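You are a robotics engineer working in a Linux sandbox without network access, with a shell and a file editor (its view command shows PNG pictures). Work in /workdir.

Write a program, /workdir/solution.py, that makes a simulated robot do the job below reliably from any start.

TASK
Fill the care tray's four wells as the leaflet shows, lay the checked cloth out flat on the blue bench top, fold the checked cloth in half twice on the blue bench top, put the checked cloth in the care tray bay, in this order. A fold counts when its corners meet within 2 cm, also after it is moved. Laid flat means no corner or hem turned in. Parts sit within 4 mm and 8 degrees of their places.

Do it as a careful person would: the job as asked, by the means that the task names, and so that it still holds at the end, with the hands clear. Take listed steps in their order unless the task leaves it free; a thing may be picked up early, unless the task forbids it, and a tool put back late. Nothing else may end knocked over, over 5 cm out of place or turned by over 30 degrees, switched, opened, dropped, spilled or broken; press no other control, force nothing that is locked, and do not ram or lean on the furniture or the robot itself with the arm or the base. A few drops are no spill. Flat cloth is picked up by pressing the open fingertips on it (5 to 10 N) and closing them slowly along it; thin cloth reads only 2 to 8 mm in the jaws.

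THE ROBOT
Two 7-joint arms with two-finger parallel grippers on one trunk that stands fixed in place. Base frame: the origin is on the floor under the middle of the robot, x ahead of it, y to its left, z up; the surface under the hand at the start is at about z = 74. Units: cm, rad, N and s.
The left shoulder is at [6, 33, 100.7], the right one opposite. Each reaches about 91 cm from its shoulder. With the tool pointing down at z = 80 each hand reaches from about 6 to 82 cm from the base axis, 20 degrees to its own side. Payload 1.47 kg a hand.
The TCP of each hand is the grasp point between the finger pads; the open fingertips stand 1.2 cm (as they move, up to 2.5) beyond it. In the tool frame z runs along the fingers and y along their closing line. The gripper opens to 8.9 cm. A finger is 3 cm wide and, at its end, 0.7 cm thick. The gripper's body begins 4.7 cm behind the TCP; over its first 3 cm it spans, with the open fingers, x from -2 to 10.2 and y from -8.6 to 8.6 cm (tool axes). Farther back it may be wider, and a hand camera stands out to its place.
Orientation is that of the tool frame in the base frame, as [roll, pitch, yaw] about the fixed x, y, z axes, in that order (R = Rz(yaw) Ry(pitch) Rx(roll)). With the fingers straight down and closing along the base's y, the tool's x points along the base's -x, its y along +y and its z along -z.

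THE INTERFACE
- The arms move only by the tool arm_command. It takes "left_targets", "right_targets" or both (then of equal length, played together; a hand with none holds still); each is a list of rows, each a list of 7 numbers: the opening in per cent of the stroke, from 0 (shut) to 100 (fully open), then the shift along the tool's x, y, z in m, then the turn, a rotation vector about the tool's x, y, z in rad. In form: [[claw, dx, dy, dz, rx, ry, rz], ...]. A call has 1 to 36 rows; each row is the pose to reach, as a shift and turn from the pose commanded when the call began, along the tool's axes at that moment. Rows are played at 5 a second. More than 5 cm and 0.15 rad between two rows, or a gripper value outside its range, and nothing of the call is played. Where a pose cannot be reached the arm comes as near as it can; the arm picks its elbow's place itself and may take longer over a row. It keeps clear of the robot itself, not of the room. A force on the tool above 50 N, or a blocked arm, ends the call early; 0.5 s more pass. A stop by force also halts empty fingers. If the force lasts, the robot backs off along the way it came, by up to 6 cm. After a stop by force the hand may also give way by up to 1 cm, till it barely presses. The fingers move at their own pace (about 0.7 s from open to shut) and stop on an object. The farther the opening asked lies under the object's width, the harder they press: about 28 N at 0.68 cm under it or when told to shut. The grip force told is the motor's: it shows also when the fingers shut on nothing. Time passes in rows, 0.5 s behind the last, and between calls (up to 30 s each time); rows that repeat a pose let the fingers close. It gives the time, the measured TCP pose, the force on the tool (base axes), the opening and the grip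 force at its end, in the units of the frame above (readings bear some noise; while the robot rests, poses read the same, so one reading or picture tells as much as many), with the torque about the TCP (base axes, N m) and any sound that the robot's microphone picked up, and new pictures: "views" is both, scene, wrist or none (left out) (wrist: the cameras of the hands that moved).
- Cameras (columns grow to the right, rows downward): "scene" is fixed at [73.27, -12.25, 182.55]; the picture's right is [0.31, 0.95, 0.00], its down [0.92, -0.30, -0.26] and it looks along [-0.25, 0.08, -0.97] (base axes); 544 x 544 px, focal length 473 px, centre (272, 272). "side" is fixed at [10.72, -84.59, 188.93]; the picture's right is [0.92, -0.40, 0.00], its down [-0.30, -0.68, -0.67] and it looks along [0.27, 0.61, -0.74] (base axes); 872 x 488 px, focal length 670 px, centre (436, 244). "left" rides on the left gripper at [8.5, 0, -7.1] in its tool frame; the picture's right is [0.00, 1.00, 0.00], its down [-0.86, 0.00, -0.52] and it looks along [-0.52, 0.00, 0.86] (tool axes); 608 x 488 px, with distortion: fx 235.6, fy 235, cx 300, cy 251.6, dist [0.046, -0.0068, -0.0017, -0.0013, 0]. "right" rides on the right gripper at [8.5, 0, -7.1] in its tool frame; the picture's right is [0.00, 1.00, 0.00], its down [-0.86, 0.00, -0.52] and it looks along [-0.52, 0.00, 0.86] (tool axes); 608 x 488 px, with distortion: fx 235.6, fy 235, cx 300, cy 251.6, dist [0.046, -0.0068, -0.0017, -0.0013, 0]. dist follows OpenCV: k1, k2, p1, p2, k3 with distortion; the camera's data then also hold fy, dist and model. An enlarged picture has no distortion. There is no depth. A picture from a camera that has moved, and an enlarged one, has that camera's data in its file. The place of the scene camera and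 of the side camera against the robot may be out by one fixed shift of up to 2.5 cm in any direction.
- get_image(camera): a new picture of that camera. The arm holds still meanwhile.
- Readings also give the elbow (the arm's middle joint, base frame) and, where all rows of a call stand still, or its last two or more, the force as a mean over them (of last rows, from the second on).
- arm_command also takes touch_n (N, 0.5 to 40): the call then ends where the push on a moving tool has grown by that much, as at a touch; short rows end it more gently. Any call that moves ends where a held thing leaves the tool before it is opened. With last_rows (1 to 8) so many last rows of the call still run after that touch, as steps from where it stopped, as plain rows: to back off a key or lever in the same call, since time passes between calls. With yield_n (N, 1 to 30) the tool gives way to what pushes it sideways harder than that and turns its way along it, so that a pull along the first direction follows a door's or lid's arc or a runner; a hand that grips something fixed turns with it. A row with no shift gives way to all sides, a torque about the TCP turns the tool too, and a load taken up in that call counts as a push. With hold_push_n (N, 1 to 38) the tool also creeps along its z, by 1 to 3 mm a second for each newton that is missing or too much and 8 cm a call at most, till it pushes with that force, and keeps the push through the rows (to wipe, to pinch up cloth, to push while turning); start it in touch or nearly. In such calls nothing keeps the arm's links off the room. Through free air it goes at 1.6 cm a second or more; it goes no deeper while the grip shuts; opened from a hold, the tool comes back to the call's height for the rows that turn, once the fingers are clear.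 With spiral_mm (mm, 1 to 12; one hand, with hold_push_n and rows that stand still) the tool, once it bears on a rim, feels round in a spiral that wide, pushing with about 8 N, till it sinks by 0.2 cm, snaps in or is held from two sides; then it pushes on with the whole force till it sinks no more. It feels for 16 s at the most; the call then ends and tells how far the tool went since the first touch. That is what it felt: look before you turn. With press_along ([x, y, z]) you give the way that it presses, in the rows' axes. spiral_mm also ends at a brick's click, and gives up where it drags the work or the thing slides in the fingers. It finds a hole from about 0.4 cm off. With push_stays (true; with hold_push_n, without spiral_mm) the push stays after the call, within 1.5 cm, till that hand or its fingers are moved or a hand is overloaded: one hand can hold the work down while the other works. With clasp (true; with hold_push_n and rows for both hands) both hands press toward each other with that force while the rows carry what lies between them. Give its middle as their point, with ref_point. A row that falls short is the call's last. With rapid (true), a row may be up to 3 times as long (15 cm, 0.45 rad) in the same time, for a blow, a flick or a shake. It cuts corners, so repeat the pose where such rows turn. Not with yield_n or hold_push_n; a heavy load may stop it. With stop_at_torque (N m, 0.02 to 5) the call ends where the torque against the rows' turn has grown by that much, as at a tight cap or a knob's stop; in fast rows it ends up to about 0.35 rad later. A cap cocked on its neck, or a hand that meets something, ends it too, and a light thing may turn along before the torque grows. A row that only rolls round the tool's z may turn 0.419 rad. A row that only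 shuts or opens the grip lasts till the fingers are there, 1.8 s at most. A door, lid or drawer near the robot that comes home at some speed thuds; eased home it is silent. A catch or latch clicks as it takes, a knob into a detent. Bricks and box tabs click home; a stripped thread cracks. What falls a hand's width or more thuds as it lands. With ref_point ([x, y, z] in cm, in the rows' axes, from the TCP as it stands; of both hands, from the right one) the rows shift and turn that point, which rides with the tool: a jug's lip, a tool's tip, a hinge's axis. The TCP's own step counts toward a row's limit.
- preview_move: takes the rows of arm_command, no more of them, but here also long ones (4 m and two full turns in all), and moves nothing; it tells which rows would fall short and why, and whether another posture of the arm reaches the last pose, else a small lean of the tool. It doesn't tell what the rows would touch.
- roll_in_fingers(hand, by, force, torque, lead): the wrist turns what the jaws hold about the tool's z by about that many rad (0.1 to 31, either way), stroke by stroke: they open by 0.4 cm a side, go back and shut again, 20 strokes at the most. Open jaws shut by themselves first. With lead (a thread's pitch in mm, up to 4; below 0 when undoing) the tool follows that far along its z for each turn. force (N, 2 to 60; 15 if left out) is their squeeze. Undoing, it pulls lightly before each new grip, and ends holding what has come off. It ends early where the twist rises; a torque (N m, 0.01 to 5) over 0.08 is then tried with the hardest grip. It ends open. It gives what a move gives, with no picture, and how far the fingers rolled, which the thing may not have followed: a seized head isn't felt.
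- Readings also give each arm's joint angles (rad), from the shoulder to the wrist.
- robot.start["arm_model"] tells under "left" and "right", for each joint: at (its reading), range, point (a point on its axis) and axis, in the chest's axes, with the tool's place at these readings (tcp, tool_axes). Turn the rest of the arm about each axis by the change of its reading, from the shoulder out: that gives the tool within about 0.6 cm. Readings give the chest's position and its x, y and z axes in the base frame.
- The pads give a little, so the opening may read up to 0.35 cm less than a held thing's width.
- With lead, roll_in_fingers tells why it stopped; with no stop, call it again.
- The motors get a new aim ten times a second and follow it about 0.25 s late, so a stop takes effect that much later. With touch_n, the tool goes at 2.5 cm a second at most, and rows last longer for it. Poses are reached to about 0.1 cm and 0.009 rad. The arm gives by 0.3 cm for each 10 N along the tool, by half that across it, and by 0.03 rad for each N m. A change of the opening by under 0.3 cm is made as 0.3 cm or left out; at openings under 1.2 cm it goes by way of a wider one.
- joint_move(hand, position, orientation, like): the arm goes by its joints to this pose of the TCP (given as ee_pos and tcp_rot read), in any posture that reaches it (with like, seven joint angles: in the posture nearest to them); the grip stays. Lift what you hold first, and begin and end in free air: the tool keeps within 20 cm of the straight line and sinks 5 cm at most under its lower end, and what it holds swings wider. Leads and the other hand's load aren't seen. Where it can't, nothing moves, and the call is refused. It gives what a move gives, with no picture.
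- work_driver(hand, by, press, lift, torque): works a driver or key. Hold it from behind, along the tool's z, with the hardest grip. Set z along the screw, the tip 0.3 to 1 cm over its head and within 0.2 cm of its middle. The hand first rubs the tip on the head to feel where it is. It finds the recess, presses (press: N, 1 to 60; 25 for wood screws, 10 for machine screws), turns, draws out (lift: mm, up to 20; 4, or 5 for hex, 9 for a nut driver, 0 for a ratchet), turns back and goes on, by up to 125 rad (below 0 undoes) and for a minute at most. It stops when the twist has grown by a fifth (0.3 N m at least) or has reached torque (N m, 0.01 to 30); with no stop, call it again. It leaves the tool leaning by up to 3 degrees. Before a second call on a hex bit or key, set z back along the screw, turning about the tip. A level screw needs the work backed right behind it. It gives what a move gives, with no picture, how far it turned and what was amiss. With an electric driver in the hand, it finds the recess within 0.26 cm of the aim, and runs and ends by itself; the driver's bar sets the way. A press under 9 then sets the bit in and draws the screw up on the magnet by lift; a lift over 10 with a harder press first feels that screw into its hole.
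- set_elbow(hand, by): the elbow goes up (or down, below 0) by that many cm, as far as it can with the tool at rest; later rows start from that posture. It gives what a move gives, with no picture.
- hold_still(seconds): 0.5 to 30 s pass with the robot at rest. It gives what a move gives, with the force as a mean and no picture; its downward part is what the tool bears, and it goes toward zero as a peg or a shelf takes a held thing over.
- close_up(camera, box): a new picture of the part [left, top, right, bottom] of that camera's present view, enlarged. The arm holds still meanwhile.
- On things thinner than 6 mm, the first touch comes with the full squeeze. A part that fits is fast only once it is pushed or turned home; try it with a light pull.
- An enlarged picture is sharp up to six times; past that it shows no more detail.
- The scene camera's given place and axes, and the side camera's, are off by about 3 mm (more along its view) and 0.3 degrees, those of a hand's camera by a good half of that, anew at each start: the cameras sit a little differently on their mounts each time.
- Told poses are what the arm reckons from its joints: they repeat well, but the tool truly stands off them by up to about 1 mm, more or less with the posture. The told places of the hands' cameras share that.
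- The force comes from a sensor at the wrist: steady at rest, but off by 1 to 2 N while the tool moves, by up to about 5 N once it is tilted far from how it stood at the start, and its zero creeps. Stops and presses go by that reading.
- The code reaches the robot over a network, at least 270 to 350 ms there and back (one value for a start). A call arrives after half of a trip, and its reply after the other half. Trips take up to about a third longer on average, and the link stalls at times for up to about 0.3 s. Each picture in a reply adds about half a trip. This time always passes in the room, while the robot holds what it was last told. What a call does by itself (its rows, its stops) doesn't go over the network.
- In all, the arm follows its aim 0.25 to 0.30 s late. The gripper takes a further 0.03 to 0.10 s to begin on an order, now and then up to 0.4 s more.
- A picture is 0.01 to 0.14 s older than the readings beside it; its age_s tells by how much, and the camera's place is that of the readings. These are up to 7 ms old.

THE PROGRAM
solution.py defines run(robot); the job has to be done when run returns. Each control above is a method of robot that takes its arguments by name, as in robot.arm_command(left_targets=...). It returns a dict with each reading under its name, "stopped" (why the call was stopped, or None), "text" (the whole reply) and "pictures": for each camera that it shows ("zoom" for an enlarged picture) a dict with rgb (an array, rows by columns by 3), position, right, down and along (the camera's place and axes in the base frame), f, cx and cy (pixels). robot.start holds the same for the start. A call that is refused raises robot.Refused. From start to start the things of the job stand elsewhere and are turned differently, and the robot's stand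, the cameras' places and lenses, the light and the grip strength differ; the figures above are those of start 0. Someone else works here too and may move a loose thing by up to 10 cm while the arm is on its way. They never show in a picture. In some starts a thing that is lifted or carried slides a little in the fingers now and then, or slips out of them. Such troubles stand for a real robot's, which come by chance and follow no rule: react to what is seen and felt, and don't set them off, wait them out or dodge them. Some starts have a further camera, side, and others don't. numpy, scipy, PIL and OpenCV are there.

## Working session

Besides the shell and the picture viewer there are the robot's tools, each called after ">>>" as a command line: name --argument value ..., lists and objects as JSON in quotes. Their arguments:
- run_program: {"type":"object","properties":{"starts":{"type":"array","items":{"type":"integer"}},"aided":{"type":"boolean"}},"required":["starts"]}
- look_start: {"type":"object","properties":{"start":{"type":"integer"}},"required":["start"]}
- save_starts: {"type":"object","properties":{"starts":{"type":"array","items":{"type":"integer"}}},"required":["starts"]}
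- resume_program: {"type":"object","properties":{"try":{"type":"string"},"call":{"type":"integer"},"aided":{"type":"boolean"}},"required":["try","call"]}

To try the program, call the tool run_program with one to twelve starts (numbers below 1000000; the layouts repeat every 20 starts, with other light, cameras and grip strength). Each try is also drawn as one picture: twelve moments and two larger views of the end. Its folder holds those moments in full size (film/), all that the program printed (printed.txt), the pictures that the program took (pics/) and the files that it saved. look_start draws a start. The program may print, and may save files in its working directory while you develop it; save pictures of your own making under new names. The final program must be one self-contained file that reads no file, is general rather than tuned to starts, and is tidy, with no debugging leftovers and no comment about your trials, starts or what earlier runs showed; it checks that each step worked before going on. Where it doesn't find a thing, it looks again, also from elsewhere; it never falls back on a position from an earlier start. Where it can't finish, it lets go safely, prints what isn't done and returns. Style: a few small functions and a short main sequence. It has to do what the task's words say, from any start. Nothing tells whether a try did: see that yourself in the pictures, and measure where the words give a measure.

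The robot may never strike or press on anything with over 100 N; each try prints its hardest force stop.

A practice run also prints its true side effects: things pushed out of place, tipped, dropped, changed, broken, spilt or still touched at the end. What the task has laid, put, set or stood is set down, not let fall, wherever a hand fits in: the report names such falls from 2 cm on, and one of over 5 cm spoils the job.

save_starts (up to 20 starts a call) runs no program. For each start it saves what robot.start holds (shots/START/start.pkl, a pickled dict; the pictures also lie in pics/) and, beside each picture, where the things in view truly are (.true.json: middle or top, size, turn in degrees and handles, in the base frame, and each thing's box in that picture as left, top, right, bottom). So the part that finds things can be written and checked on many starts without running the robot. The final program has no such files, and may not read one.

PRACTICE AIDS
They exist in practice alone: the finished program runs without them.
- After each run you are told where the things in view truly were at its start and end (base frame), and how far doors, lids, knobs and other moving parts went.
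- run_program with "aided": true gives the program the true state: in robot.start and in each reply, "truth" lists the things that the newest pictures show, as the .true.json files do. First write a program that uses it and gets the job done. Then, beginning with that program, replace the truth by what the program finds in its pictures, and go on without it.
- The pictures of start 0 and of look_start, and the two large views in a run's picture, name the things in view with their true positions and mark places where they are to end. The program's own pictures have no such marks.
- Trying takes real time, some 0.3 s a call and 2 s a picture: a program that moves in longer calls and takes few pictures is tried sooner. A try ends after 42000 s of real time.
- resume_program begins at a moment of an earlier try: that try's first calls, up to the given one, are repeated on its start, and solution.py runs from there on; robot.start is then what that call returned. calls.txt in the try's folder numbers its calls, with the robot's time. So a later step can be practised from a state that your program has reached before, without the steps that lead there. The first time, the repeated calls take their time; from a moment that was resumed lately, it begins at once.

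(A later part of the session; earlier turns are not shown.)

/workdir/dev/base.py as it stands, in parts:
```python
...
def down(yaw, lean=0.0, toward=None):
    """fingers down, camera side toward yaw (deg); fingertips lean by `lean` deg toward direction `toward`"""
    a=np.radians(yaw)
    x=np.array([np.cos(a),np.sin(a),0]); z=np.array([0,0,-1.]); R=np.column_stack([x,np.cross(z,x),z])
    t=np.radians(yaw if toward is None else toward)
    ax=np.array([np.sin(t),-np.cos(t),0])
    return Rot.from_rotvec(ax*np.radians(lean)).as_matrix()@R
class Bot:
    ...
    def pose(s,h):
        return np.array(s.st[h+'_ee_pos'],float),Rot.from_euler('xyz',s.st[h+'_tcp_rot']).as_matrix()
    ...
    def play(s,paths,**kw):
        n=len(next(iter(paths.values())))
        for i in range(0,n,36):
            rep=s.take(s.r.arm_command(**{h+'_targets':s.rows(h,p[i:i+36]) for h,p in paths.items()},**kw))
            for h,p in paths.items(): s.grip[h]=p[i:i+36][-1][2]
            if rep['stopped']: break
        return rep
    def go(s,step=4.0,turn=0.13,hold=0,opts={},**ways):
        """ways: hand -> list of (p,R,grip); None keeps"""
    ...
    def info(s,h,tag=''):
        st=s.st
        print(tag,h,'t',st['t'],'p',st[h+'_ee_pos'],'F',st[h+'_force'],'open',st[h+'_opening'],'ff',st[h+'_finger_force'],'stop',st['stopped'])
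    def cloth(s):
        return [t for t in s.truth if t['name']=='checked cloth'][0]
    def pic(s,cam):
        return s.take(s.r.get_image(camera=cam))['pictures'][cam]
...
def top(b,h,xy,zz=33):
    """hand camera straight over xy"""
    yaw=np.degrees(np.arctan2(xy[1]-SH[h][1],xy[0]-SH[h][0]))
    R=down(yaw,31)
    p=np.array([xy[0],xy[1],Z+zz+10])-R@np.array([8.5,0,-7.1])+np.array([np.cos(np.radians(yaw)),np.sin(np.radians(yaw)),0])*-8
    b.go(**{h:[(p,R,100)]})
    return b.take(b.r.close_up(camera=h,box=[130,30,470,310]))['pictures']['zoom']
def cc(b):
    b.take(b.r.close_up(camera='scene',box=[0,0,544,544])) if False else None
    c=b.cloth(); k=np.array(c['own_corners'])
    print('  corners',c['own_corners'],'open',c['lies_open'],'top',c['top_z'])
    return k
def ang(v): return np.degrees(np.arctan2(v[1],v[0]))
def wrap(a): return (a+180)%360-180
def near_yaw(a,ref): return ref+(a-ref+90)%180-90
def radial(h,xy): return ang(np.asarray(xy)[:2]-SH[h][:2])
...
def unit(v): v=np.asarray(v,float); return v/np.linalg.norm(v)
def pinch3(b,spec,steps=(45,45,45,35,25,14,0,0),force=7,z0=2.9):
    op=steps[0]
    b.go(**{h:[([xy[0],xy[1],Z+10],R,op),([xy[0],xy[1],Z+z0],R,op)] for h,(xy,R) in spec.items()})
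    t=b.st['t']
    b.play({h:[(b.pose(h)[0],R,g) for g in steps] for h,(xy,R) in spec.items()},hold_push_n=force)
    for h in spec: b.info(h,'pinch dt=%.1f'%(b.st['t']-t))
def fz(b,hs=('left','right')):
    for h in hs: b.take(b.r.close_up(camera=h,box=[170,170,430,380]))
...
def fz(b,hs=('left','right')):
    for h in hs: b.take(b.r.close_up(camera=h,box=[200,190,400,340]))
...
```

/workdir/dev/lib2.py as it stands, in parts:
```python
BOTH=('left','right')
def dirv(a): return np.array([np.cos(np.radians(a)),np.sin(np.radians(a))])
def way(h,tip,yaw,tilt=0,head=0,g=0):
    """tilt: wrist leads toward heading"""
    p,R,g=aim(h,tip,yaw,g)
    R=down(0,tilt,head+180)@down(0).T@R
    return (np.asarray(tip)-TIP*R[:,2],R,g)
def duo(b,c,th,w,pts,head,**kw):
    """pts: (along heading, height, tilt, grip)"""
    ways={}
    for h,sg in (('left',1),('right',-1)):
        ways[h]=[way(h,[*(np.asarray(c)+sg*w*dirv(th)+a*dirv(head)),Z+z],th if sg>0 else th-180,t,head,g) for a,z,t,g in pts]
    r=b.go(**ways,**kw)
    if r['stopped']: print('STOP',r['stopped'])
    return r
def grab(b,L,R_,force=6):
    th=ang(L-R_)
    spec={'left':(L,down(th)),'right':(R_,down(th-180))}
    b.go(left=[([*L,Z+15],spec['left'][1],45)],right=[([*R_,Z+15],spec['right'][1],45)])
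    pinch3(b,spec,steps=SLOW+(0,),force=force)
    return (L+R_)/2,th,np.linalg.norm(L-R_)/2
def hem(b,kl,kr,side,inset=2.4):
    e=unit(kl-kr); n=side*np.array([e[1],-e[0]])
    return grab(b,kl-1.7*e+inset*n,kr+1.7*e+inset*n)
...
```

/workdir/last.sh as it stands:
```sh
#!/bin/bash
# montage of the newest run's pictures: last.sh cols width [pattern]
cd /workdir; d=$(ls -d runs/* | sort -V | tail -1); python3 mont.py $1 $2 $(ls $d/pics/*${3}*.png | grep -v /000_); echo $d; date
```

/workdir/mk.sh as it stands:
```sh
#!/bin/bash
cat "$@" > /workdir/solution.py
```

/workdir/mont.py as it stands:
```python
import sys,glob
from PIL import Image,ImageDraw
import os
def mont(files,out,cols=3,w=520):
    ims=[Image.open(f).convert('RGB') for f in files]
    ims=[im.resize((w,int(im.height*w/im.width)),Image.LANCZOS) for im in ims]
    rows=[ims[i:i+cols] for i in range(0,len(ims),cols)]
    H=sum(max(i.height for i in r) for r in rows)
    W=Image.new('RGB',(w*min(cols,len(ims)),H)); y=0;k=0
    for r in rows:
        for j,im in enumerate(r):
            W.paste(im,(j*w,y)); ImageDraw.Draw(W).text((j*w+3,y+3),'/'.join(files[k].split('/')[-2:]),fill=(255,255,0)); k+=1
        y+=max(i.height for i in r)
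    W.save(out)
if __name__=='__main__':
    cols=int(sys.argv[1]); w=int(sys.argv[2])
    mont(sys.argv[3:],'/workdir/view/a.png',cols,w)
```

View /workdir/view/a.png

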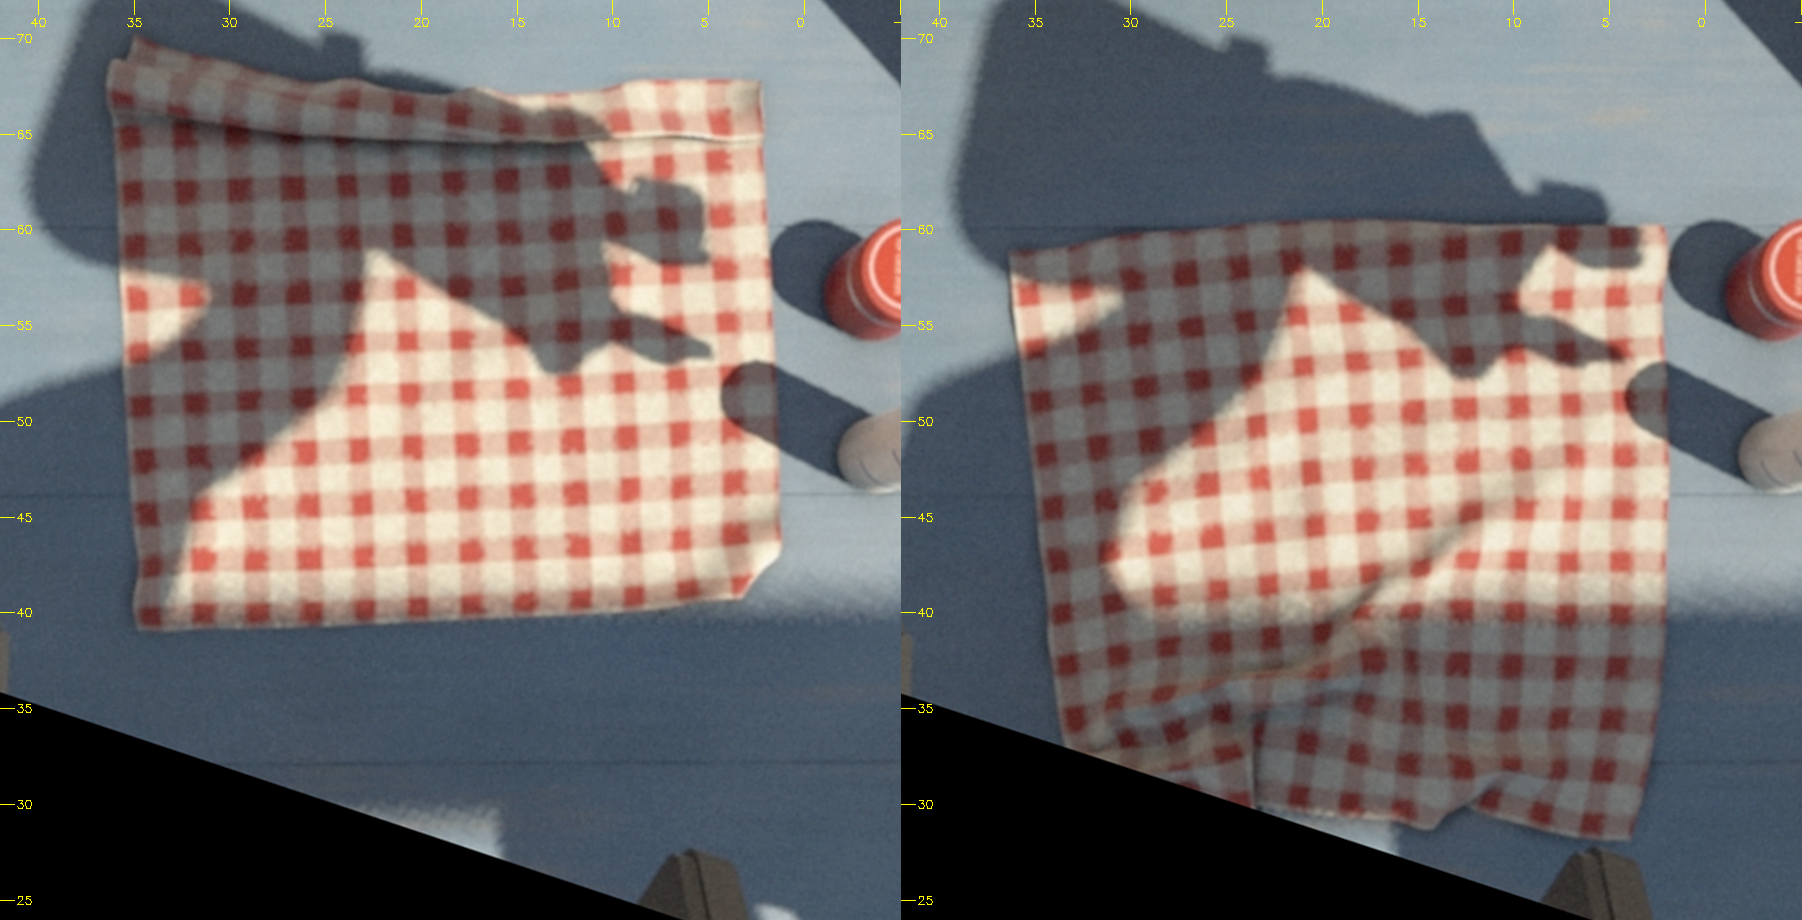

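```bash
cd /workdir
cat > dev/e5.py <<'E'
SLOW=(45,45,45,38,31,24,17,0,0,0,0)
def look2(b,xy):
    b.go(step=4,left=[([xy[0],xy[1]+16,Z+22],down(60),45)],right=[([45,-15,Z+25],down(-90),45)])
    top(b,'left',xy); return cc(b)[:,:2]
def wipe(b,L,R_,v,force=4):
    th=ang(L-R_); spec={'left':(L,down(th)),'right':(R_,down(th-180))}
    b.go(**{h:[([*xy,Z+12],R,45),([*xy,Z+2.9],R,45)] for h,(xy,R) in spec.items()})
    e=unit(L-R_)
    b.play({h:[(b.pose(h)[0]+np.r_[(v+sg*0.5*e)*f,0],spec[h][1],45) for f in (0,0,0,.15,.3,.5,.7,.85,1,1)] for h,sg in (('left',1),('right',-1))},hold_push_n=force)
    for h in BOTH: b.info(h,'wipe')
    b.go(step=3,**{h:[(b.pose(h)[0]+[0,0,10],)] for h in BOTH})
def rel(b,hs,g=30):
    b.go(**{h:[(None,None,g)] for h in hs},hold=1)
    b.go(step=2,**{h:[(b.pose(h)[0]-8*b.pose(h)[1][:,2],)] for h in hs})
def run(robot):
    b=Bot(robot)
    k=cc(b)[:,:2]
    c,th,w=hem(b,k[0],k[1],1,3.2); w-=0.1; fz(b)
    duo(b,(0,19),90,w,[(41,6,0,0),(47,20,0,0),(55,34,0,0),(69,34,0,0),(69,32,0,0)],0,step=3.5,hold=3); cc(b); fz(b)
    duo(b,(0,19),90,w,[(56,24,0,0),(35,4,0,0),(32,3,0,0),(32,0.4,0,0)],0,step=2); cc(b); fz(b)
    rel(b,BOTH,45)
    k=look2(b,(46,19))
    e=unit(k[3]-k[2]); n=np.array([e[1],-e[0]])
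    wipe(b,k[3]-1.7*e-2.6*n,k[2]+1.7*e-2.6*n,n*8)
    k=look2(b,(50,19))
    L=(k[0]+k[3])/2; Rr=(k[1]+k[2])/2; e=unit(L-Rr)
    c,th,w=grab(b,L-2*e,Rr+2*e)
    duo(b,c,th,w,[(0,4,0,0),(0,19,0,0),(-10,19,0,0),(-10,17,0,0)],th+90,step=2.5,hold=3); cc(b)
    duo(b,c,th,w,[(-2,12.5,10,0),(9,2,25,0),(12,1.2,25,0)],th+90,step=2)
    rel(b,BOTH,25)
    k=look2(b,c)
E
./mk.sh dev/base.py dev/kin.py dev/lib2.py dev/e5.py
```

```text
(no output)
```

>>> resume_program --try "008_start0" --call 61 --aided true

```text
start 0: the program ran to its end; ended at 254 s after 32 calls; force stops 0; side effects: none; picture: runs/018_start0/film.png
truly, at the start (base frame, cm): flax oil bottle middle [57.7, -36.8, 78.9], turned -12.0 degrees; wax tin middle [56.4, -3.4, 75.7], turned 177.0 degrees; scouring salt jar middle [47.9, -3.6, 77.5], turned -53.0 degrees; pot brush middle [53.1, -12.7, 77.5], turned 180.0 degrees; checked cloth middle [46.1, 40.6, 75.6], its own corners [[41.1, 45.5, 74.1], [33.6, 39.7, 74.9], [54.0, 40.8, 74.1], [52.5, 50.4, 74.1]], 29% lying open; blue bench top top [53.0, 5.0, 74.0], turned -90.0 degrees; care tray bay top [33.5, -28.0, 74.6], turned -90.0 degrees; care tray middle [36.6, -28.0, 75.4], turned -90.0 degrees; leaflet middle [75.8, -27.3, 87.3], turned -89.0 degrees
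truly, at the end (base frame, cm): flax oil bottle middle [57.7, -36.8, 78.9], turned -12.0 degrees; wax tin middle [56.4, -3.4, 75.7], turned 177.0 degrees; scouring salt jar middle [47.9, -3.6, 77.5], turned -53.0 degrees; pot brush middle [53.1, -12.7, 77.5], turned 180.0 degrees; checked cloth middle [46.4, 19.2, 74.2], its own corners [[54.2, 36.1, 74.1], [54.2, 2.3, 74.4], [54.0, 3.1, 75.0], [54.1, 35.4, 75.3]], 53% lying open; blue bench top top [53.0, 5.0, 74.0], turned -90.0 degrees; care tray bay top [33.5, -28.0, 74.6], turned -90.0 degrees; care tray middle [36.6, -28.0, 75.4], turned -90.0 degrees
  corners [[40.1, 37.1, 74.1], [33.8, 4.5, 74.1], [66.4, 2.9, 74.7], [63.4, 30.8, 74.3]] open 0.85 top 76.8
pinch dt=10.7 left t 179.1 p [43.03, 34.82, 76.64] F [-1.1, -0.7, 5.5] open 0.24 ff 28.3 stop None
pinch dt=10.7 right t 179.1 p [37.35, 5.64, 76.66] F [-1.4, 0.1, 5.9] open 0.24 ff 27.6 stop None
  corners [[67.9, 35.7, 104.3], [69.5, 2.7, 103.5], [72.3, 3.7, 77.8], [70.0, 34.6, 77.4]] open 0.09 top 107.2
  corners [[30.4, 35.5, 74.1], [30.5, 2.4, 74.1], [60.0, 3.3, 74.6], [59.9, 34.9, 75.4]] open 0.87 top 77.1
  corners [[28.0, 34.9, 74.1], [28.0, 3.1, 74.1], [60.0, 3.3, 74.6], [59.9, 34.9, 75.4]] open 0.9 top 76.9
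wipe left t 211.2 p [65.4, 33.7, 76.58] F [-1.3, -0.4, 4.4] open 4.0 ff 0.1 stop None
wipe right t 211.2 p [65.3, 4.66, 76.62] F [-1.2, -0.2, 4.6] open 4.0 ff 1.2 stop None
  corners [[34.8, 36.0, 74.1], [34.7, 2.4, 74.1], [67.9, 3.0, 74.6], [68.0, 35.4, 75.2]] open 0.99 top 75.2
pinch dt=9.1 left t 234.2 p [51.48, 33.72, 76.63] F [0.2, 0.4, 6.6] open 0.32 ff 3.9 stop None
pinch dt=9.1 right t 234.2 p [51.52, 4.62, 76.65] F [-0.3, 0.5, 5.8] open 0.24 ff 27.6 stop None
  corners [[61.2, 36.1, 75.5], [61.6, 2.4, 75.4], [62.7, 3.4, 75.9], [62.7, 35.4, 75.9]] open 0.07 top 92.3
  corners [[54.2, 36.1, 74.1], [54.2, 2.3, 74.4], [54.0, 3.1, 75.0], [54.1, 35.4, 75.3]] open 0.53 top 75.3
```

```bash
cd /workdir && ./last.sh 4 480
```

```text
runs/018_start0
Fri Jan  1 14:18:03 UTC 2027
```

View /workdir/view/a.png

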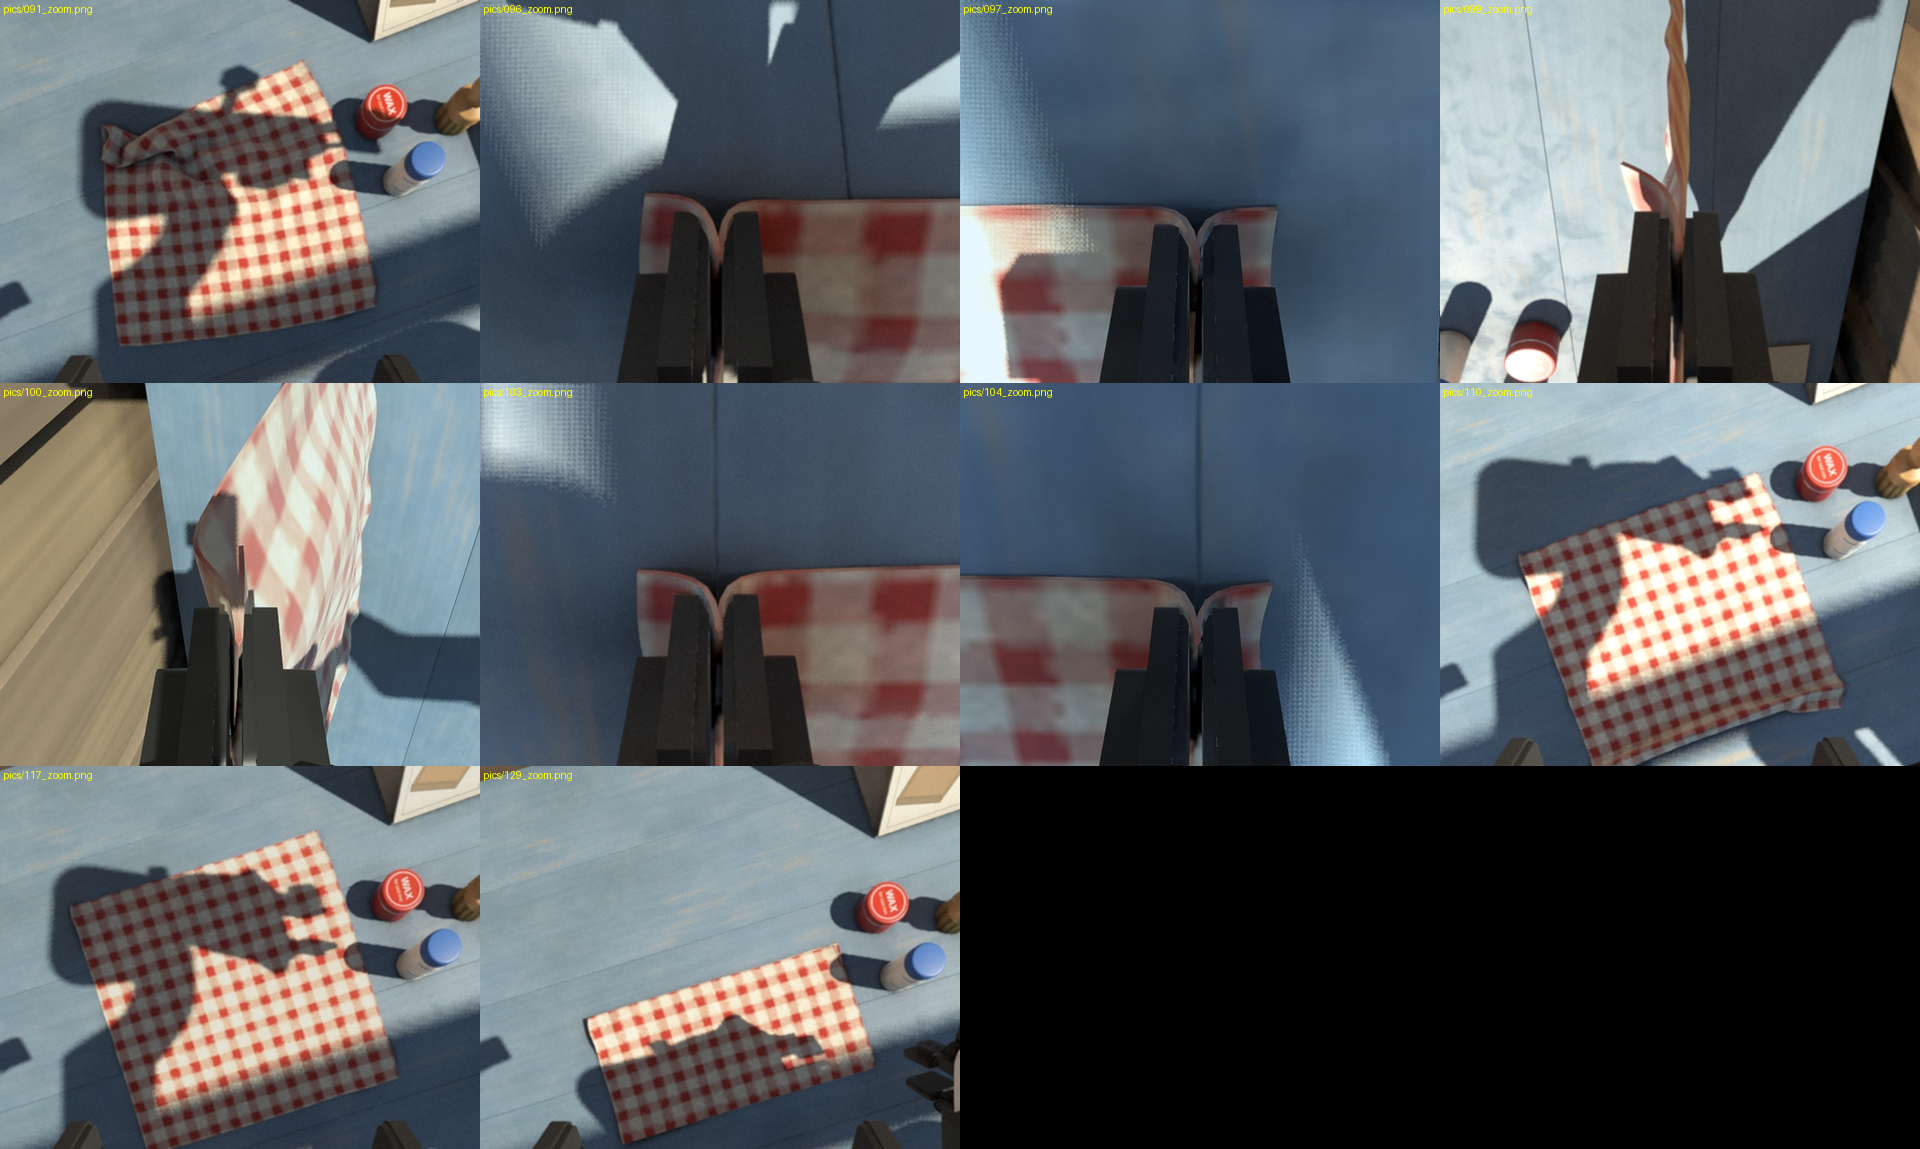

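```bash
cd /workdir
sed -n '1,/^def run/p' dev/e5.py | head -n -1 > dev/lib3.py
cat > dev/e6.py <<'E'
def solo(b,h,c,yaw,pts,head,**kw):
    r=b.go(**{h:[way(h,[*(np.asarray(c)+a*dirv(head)),Z+z],yaw,t,head,g) for a,z,t,g in pts]},**kw)
    if r['stopped']: print('STOP',r['stopped'])
def run(robot):
    b=Bot(robot)
    k=cc(b)[:,:2]
    c=np.array([46.0,(k[:,1]).mean()])
    b.go(left=[([35,45,Z+25],down(30),45)])
    b.go(right=[([*c,Z+15],down(0),45)])
    pinch3(b,{'right':(c,down(0))},steps=SLOW,force=7); fz(b,['right'])
    solo(b,'right',c,0,[(0,4,0,0),(0,21,0,0),(-8,21,0,0),(-8,18,0,0)],90,step=2.5,hold=3); cc(b); b.pic('right'); b.pic('left'); b.pic('scene')
    solo(b,'right',c,0,[(0,13,10,0),(11,2.5,25,0),(14,1.5,25,0)],90,step=2); cc(b)
    rel(b,['right'],30)
    b.go(right=[([45,-15,Z+25],down(-90),45)])
    top(b,'left',(46,24)); cc(b)
E
./mk.sh dev/base.py dev/kin.py dev/lib2.py dev/lib3.py dev/e6.py; tail -1 runs/018_start0/calls.txt
```

```text
93 253.4 s close_up
```

>>> resume_program --try "018_start0" --call 93 --aided true

```text
start 0: the program ran to its end; ended at 284 s after 15 calls; force stops 0; side effects: none; picture: runs/019_start0/film.png
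truly, at the start (base frame, cm): flax oil bottle middle [57.7, -36.8, 78.9], turned -12.0 degrees; wax tin middle [56.4, -3.4, 75.7], turned 177.0 degrees; scouring salt jar middle [47.9, -3.6, 77.5], turned -53.0 degrees; pot brush middle [53.1, -12.7, 77.5], turned 180.0 degrees; checked cloth middle [46.1, 40.6, 75.6], its own corners [[41.1, 45.5, 74.1], [33.6, 39.7, 74.9], [54.0, 40.8, 74.1], [52.5, 50.4, 74.1]], 29% lying open; blue bench top top [53.0, 5.0, 74.0], turned -90.0 degrees; care tray bay top [33.5, -28.0, 74.6], turned -90.0 degrees; care tray middle [36.6, -28.0, 75.4], turned -90.0 degrees; leaflet middle [75.8, -27.3, 87.3], turned -89.0 degrees
truly, at the end (base frame, cm): flax oil bottle middle [57.7, -36.8, 78.9], turned -12.0 degrees; wax tin middle [56.4, -3.4, 75.7], turned 177.0 degrees; scouring salt jar middle [47.9, -3.6, 77.5], turned -53.0 degrees; pot brush middle [53.1, -12.7, 77.5], turned 180.0 degrees; checked cloth middle [45.5, 16.6, 75.4], its own corners [[42.9, 22.9, 74.1], [42.1, 7.8, 74.3], [52.0, 8.2, 76.2], [53.6, 15.3, 74.1]], 25% lying open; blue bench top top [53.0, 5.0, 74.0], turned -90.0 degrees; care tray bay top [33.5, -28.0, 74.6], turned -90.0 degrees; care tray middle [36.6, -28.0, 75.4], turned -90.0 degrees; leaflet middle [75.8, -27.3, 87.3], turned -89.0 degrees
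  corners [[54.2, 36.1, 74.1], [54.2, 2.3, 74.4], [54.0, 3.1, 75.0], [54.1, 35.4, 75.3]] open 0.53 top 75.3
pinch dt=4.1 right t 265.3 p [46.19, 19.26, 76.71] F [-0.3, -0.3, 7.8] open 0.2 ff 27.4 stop None
  corners [[42.8, 22.8, 74.1], [42.1, 7.8, 74.6], [52.0, 7.7, 76.7], [53.4, 12.4, 76.3]] open 0.17 top 92.9
  corners [[42.9, 22.9, 74.1], [42.1, 7.8, 74.1], [52.5, 9.2, 76.1], [53.2, 15.5, 74.1]] open 0.2 top 86.7
  corners [[42.9, 22.9, 74.1], [42.1, 7.8, 74.3], [52.0, 8.2, 76.2], [53.6, 15.3, 74.1]] open 0.25 top 79.6
```

```bash
cd /workdir && ./last.sh 3 600
```

```text
runs/019_start0
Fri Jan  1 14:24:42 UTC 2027
```

View /workdir/view/a.png

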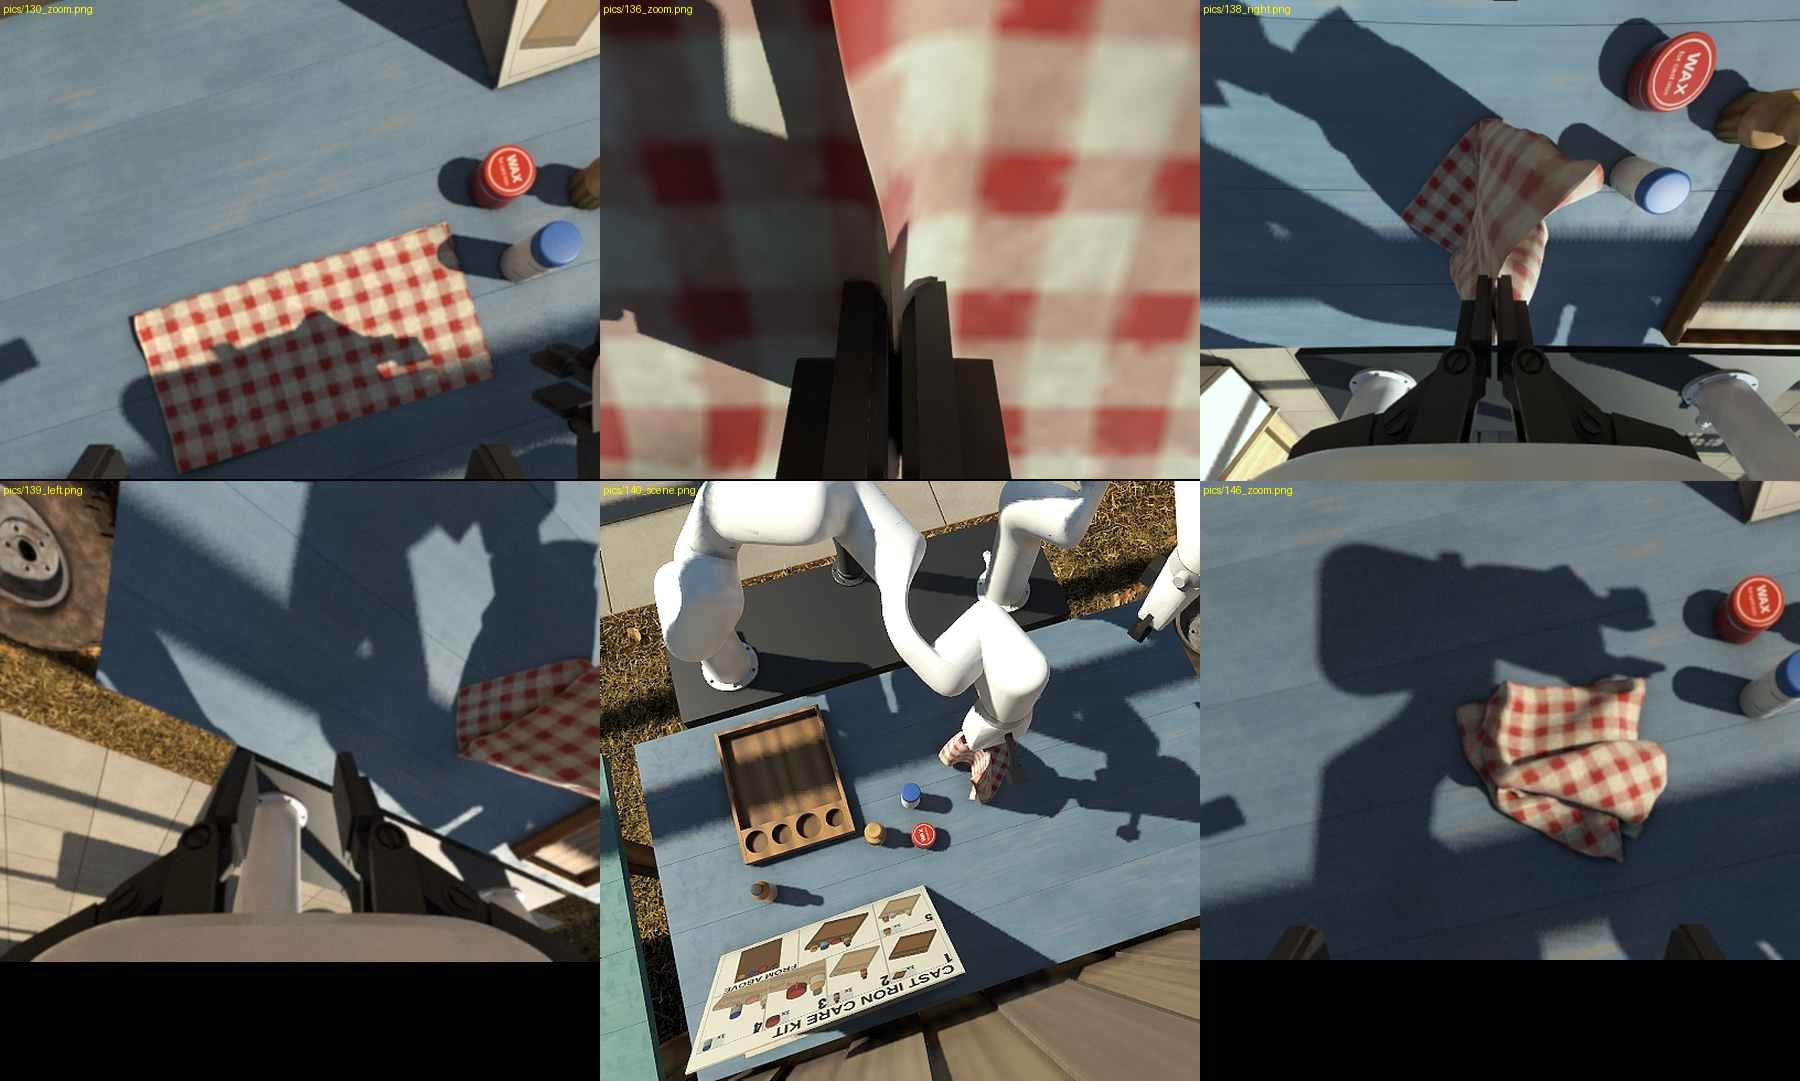

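```bash
cd /workdir
cat > dev/e7.py <<'E'
def probe(b,h,xy,R,op,force,n,tag,shift=np.zeros(3)):
    b.go(**{h:[([*xy,Z+8],R,op),([*xy,Z+3.0],R,op)]})
    p=b.pose(h)[0]
    gs=[op]*3+list(np.linspace(op,17,n+1)[1:])+[0]*4
    b.play({h:[(p+shift*(op-g)/100*4.44,R,g) for g in gs]},hold_push_n=force)
    b.info(h,tag); cc(b); fz(b,[h])
    p=b.pose(h)[0]
    b.play({h:[(p-shift*g/100*4.44,R,g) for g in [0]+list(np.linspace(17,op,5))+[op]]},hold_push_n=4)
    b.go(**{h:[(b.pose(h)[0]+[0,0,6],)]}); cc(b)
def run(robot):
    b=Bot(robot); cc(b)
    probe(b,'left',(52.7,19),down(0),45,6,4,'T1 45 6N')
    probe(b,'left',(52.7,19),down(0),90,10,18,'T2 90 10N')
    probe(b,'left',(52.7,19),down(0),60,20,10,'T3 60 20N')
    probe(b,'left',(52.7,19),down(0),60,3,10,'T4 60 3N')
    top(b,'left',(46,20))
E
./mk.sh dev/base.py dev/kin.py dev/lib2.py dev/lib3.py dev/e7.py
```

```text
(no output)
```

>>> resume_program --try "018_start0" --call 93 --aided true

```text
start 0: the program ran to its end; ended at 319 s after 22 calls; force stops 0; side effects: none; picture: runs/020_start0/film.png
truly, at the start (base frame, cm): flax oil bottle middle [57.7, -36.8, 78.9], turned -12.0 degrees; wax tin middle [56.4, -3.4, 75.7], turned 177.0 degrees; scouring salt jar middle [47.9, -3.6, 77.5], turned -53.0 degrees; pot brush middle [53.1, -12.7, 77.5], turned 180.0 degrees; checked cloth middle [46.1, 40.6, 75.6], its own corners [[41.1, 45.5, 74.1], [33.6, 39.7, 74.9], [54.0, 40.8, 74.1], [52.5, 50.4, 74.1]], 29% lying open; blue bench top top [53.0, 5.0, 74.0], turned -90.0 degrees; care tray bay top [33.5, -28.0, 74.6], turned -90.0 degrees; care tray middle [36.6, -28.0, 75.4], turned -90.0 degrees; leaflet middle [75.8, -27.3, 87.3], turned -89.0 degrees
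truly, at the end (base frame, cm): flax oil bottle middle [57.7, -36.8, 78.9], turned -12.0 degrees; wax tin middle [56.4, -3.4, 75.7], turned 177.0 degrees; scouring salt jar middle [47.9, -3.6, 77.5], turned -53.0 degrees; pot brush middle [53.1, -12.7, 77.5], turned 180.0 degrees; checked cloth middle [47.8, 19.1, 74.3], its own corners [[55.9, 34.2, 74.1], [56.9, 4.9, 74.3], [56.5, 5.6, 74.9], [55.6, 33.8, 75.4]], 48% lying open; blue bench top top [53.0, 5.0, 74.0], turned -90.0 degrees; care tray bay top [33.5, -28.0, 74.6], turned -90.0 degrees; care tray middle [36.6, -28.0, 75.4], turned -90.0 degrees
  corners [[54.2, 36.1, 74.1], [54.2, 2.3, 74.4], [54.0, 3.1, 75.0], [54.1, 35.4, 75.3]] open 0.53 top 75.3
T1 45 6N left t 264.4 p [52.79, 19.02, 76.77] F [0.7, 0.3, 5.6] open 0.56 ff 4.6 stop None
  corners [[55.9, 33.9, 74.1], [56.1, 4.2, 74.4], [55.7, 4.9, 74.9], [55.7, 33.2, 75.3]] open 0.48 top 75.8
  corners [[55.0, 35.3, 74.1], [55.2, 2.7, 74.4], [54.9, 3.5, 74.9], [54.8, 34.7, 75.4]] open 0.49 top 75.4
T2 90 10N left t 281.0 p [52.96, 18.84, 76.71] F [0.6, 0.3, 9.0] open 0.68 ff 5.2 stop None
  corners [[57.0, 31.4, 74.1], [57.4, 6.2, 74.4], [56.9, 6.9, 74.9], [56.8, 30.7, 75.3]] open 0.44 top 77.5
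  corners [[55.5, 34.6, 74.1], [56.1, 3.4, 74.4], [55.8, 4.2, 74.9], [55.1, 34.2, 75.4]] open 0.5 top 75.8
T3 60 20N left t 292.4 p [53.25, 18.81, 76.75] F [-1.7, 2.2, 20.4] open 0.84 ff 27.7 stop None
  corners [[56.7, 32.0, 74.1], [57.3, 5.9, 74.4], [56.9, 6.5, 75.0], [56.3, 31.6, 75.4]] open 0.43 top 77.4
  corners [[55.6, 34.5, 74.1], [56.6, 4.4, 74.3], [56.3, 5.1, 74.9], [55.2, 34.1, 75.4]] open 0.49 top 76.0
T4 60 3N left t 309.3 p [52.75, 18.93, 76.79] F [-0.2, 0.3, 2.7] open 0.68 ff 4.9 stop None
  corners [[57.0, 31.7, 74.1], [57.5, 6.4, 74.4], [57.1, 7.1, 74.9], [56.6, 31.3, 75.4]] open 0.44 top 77.3
  corners [[55.9, 34.2, 74.1], [56.9, 4.9, 74.3], [56.5, 5.6, 74.9], [55.6, 33.8, 75.4]] open 0.48 top 76.5
```

```bash
cd /workdir && ./last.sh 3 600
```

```text
runs/020_start0
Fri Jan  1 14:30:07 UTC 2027
```

View /workdir/view/a.png

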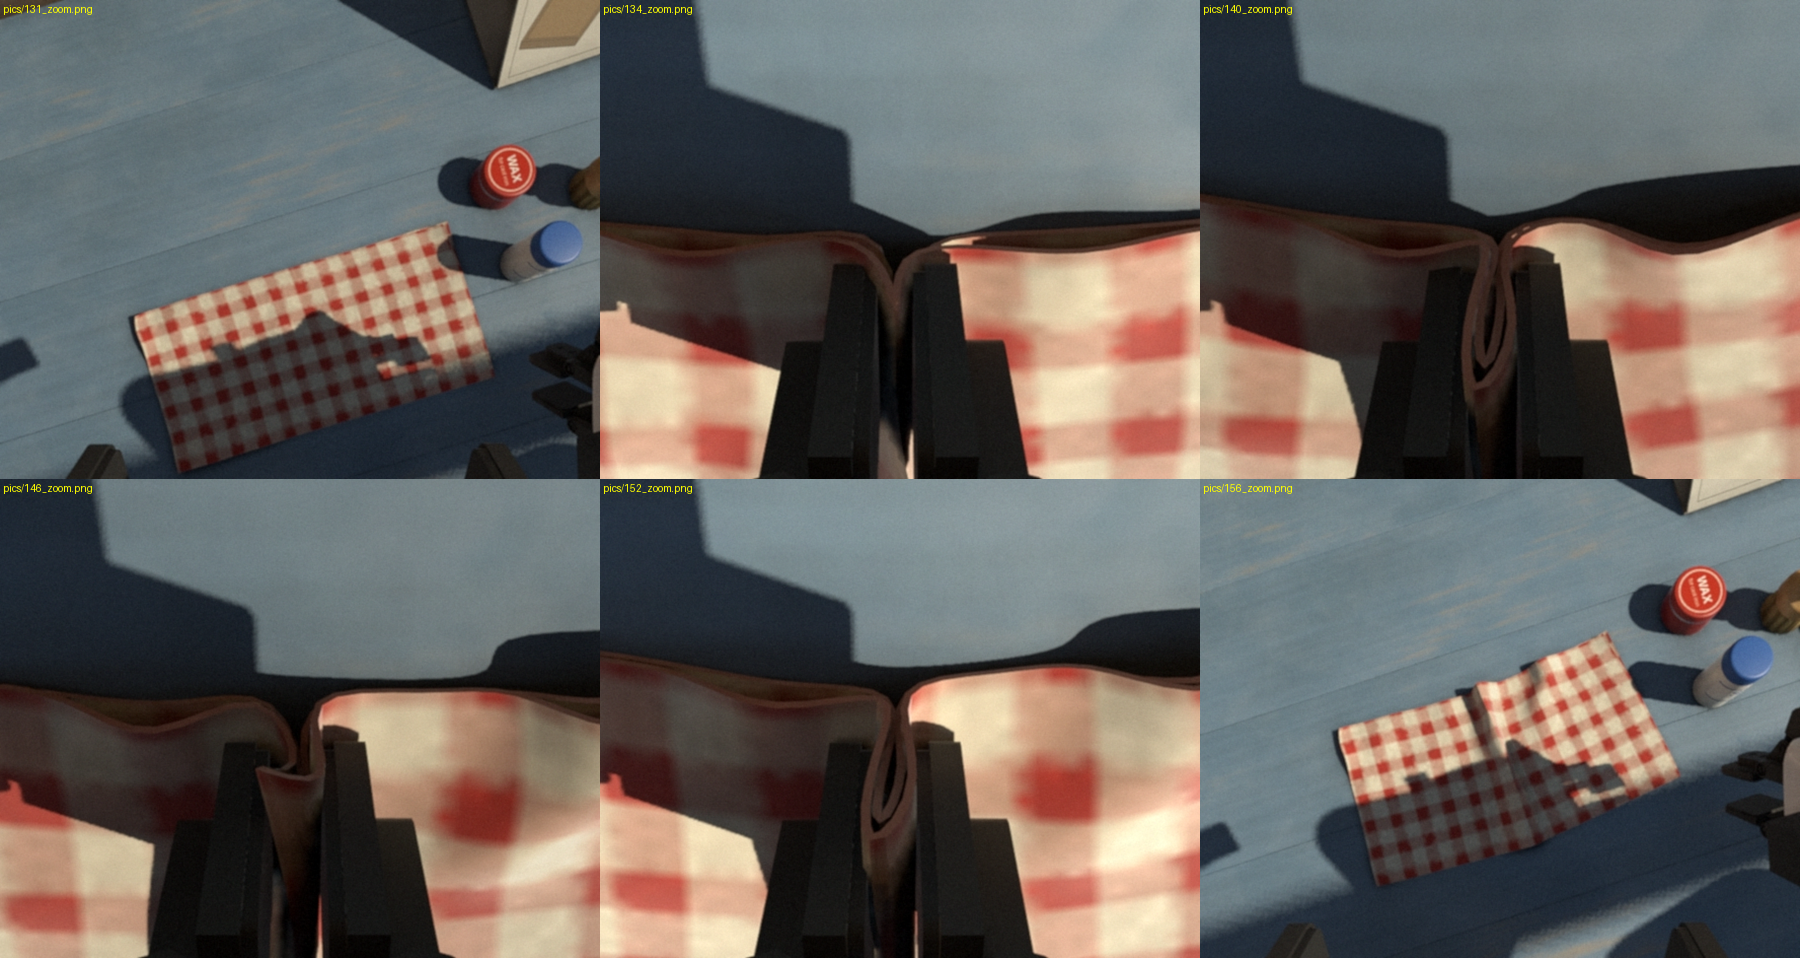

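```bash
cd /workdir
cat > dev/e8.py <<'E'
def squeeze(b,hs):
    b.go(**{h:[(None,None,0)] for h in hs},hold=2)
    for h in hs: b.info(h,'squeeze')
def run(robot):
    b=Bot(robot); k=cc(b)[:,:2]
    y=k[:,1].mean(); L=np.array([39.7,y]); R_=np.array([52.5,y])
    b.go(left=[([40,y+12,Z+22],down(-100),60),([*L,Z+15],down(-180),60)])
    r=b.go(right=[([52,0,Z+20],down(-30),60),([*R_,Z+15],down(0),60)]); print(r['text'][:200]); b.info('left'); b.info('right')
    b.pic('scene')
    pinch3(b,{'left':(L,down(180)),'right':(R_,down(0))},steps=(60,60,60,53,46,39,32,25,17,0,0,0,0),force=6); squeeze(b,BOTH); fz(b)
    c=(L+R_)/2; w=6.4
    duo(b,c,180,w,[(0,4,0,0),(0,19,0,0),(-9,19,0,0),(-9,16.5,0,0)],90,step=2.5,hold=3); cc(b); fz(b)
    duo(b,c,180,w,[(-1,12,10,0),(10,2.5,25,0),(13,1.5,25,0)],90,step=2); cc(b)
    rel(b,BOTH,30)
    b.go(right=[([50,-10,Z+25],down(-30),45)])
    b.go(left=[([42,y+12,Z+25],down(-100),45)])
    top(b,'left',(46,24)); k=cc(b)[:,:2]
    mid=np.array(b.cloth()['middle'][:2]); t=k.mean(0); u=unit(t-mid); print(mid,t)
    b.go(left=[([35,45,Z+25],down(30),45)])
    g=t-4.5*u; yaw=near_yaw(ang(u)+90,radial('right',g))
    b.go(right=[([*g,Z+15],down(yaw),60)])
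    pinch3(b,{'right':(g,down(yaw))},steps=(60,60,60,53,46,39,32,25,17,0,0,0,0),force=7); squeeze(b,['right']); fz(b,['right']); cc(b)
    b.go(step=2.5,right=[way('right',[*g,Z+4],yaw),way('right',[*(g-8*u),Z+18],yaw),way('right',[*(g-8*u),Z+33],yaw)]); cc(b); b.pic('right'); b.pic('left')
    hd=-135; y2=yaw+wrap(hd-ang(u)); bay=np.array([33.5,-28]); d=dirv(hd); print(yaw,y2)
    def W(a,z): return way('right',[*(bay+a*d),Z+0.6+z],y2)
    b.go(step=3,right=[W(-17,33),W(-17,22)],hold=3); cc(b)
    b.go(step=2,right=[W(-8,16),W(5,4),W(7.5,3),W(7.5,0.8)]); cc(b)
    rel(b,['right'],35)
    top(b,'right',bay); cc(b)
E
./mk.sh dev/base.py dev/kin.py dev/lib2.py dev/lib3.py dev/e8.py; python3 - <<'E'
import json,glob
for s in range(20):
    t=json.load(open(sorted(glob.glob(f'/workdir/shots/{s}/pics/*scene*.true.json'))[0]))
    if s==0: print([list(x.keys()) for x in t if x['name']=='checked cloth'] if isinstance(t,list) else t.keys())
E
```

```text
dict_keys(['time_s', 'things'])
```

>>> resume_program --try "018_start0" --call 93 --aided true

```text
start 0: the program crashed; ended at 290 s after 18 calls; force stops 0; side effects: none; picture: runs/021_start0/film.png
truly, at the start (base frame, cm): flax oil bottle middle [57.7, -36.8, 78.9], turned -12.0 degrees; wax tin middle [56.4, -3.4, 75.7], turned 177.0 degrees; scouring salt jar middle [47.9, -3.6, 77.5], turned -53.0 degrees; pot brush middle [53.1, -12.7, 77.5], turned 180.0 degrees; checked cloth middle [46.1, 40.6, 75.6], its own corners [[41.1, 45.5, 74.1], [33.6, 39.7, 74.9], [54.0, 40.8, 74.1], [52.5, 50.4, 74.1]], 29% lying open; blue bench top top [53.0, 5.0, 74.0], turned -90.0 degrees; care tray bay top [33.5, -28.0, 74.6], turned -90.0 degrees; care tray middle [36.6, -28.0, 75.4],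 turned -90.0 degrees; leaflet middle [75.8, -27.3, 87.3], turned -89.0 degrees
truly, at the end (base frame, cm): flax oil bottle middle [57.7, -36.8, 78.9], turned -12.0 degrees; wax tin middle [56.4, -3.4, 75.7], turned 177.0 degrees; scouring salt jar middle [47.9, -3.6, 77.5], turned -53.0 degrees; pot brush middle [53.1, -12.7, 77.5], turned 180.0 degrees; checked cloth middle [46.4, 19.2, 74.2], its own corners [[54.2, 36.1, 74.1], [54.2, 2.3, 74.4], [54.0, 3.1, 75.0], [54.1, 35.4, 75.3]], 53% lying open; blue bench top top [53.0, 5.0, 74.0], turned -90.0 degrees; care tray bay top [33.5, -28.0, 74.6], turned -90.0 degrees; care tray middle [36.6, -28.0, 75.4], turned -90.0 degrees; leaflet middle [75.8, -27.3, 87.3], turned -89.0 degrees
  corners [[54.2, 36.1, 74.1], [54.2, 2.3, 74.4], [54.0, 3.1, 75.0], [54.1, 35.4, 75.3]] open 0.53 top 75.3
t: 264.0
left_ee_pos: [39.72, 19.33, 89.01]
left_tcp_rot: [3.136, 0.0, 3.14]
left_force: [0.1, 0.0, 0.1]
left_wrist_torque: [-0.01, 0.01, 0.0]
left_opening: 5.28
left_finger_force: 0.1
left_joint angl
 left t 264.0 p [39.72, 19.33, 89.01] F [0.1, 0.0, 0.1] open 5.28 ff 0.1 stop None
 right t 264.0 p [52.43, 18.24, 89.3] F [-0.1, -0.3, 0.5] open 5.36 ff 0.0 stop None
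pinch dt=3.8 left t 269.5 p [39.71, 19.2, 83.75] F [0.3, 0.2, 0.3] open 0.0 ff 22.4 stop None
pinch dt=3.8 right t 269.5 p [52.5, 18.3, 86.04] F [0.0, -0.1, 0.4] open 0.0 ff 23.1 stop None
squeeze left t 271.0 p [39.69, 19.2, 83.7] F [0.1, 0.1, 0.3] open 0.0 ff 22.5 stop None
squeeze right t 271.0 p [52.51, 18.29, 86.04] F [-0.1, 0.0, 0.5] open 0.0 ff 21.9 stop None
  corners [[54.2, 36.1, 74.1], [54.2, 2.3, 74.4], [54.0, 3.1, 75.0], [54.1, 35.4, 75.3]] open 0.53 top 75.3
  corners [[54.2, 36.1, 74.1], [54.2, 2.3, 74.4], [54.0, 3.1, 75.0], [54.1, 35.4, 75.3]] open 0.53 top 75.3
  corners [[54.2, 36.1, 74.1], [54.2, 2.3, 74.4], [54.0, 3.1, 75.0], [54.1, 35.4, 75.3]] open 0.53 top 75.3
Traceback (most recent call last):
  File "solution.py", line 220, in run
    mid=np.array(b.cloth()['middle'][:2]); t=k.mean(0); u=unit(t-mid); print(mid,t)
                 ~~~~~~~~~^^^^^^^^^^
KeyError: 'middle'
```

```bash
cd /workdir && ./last.sh 4 480
```

```text
runs/021_start0
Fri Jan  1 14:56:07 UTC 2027
```

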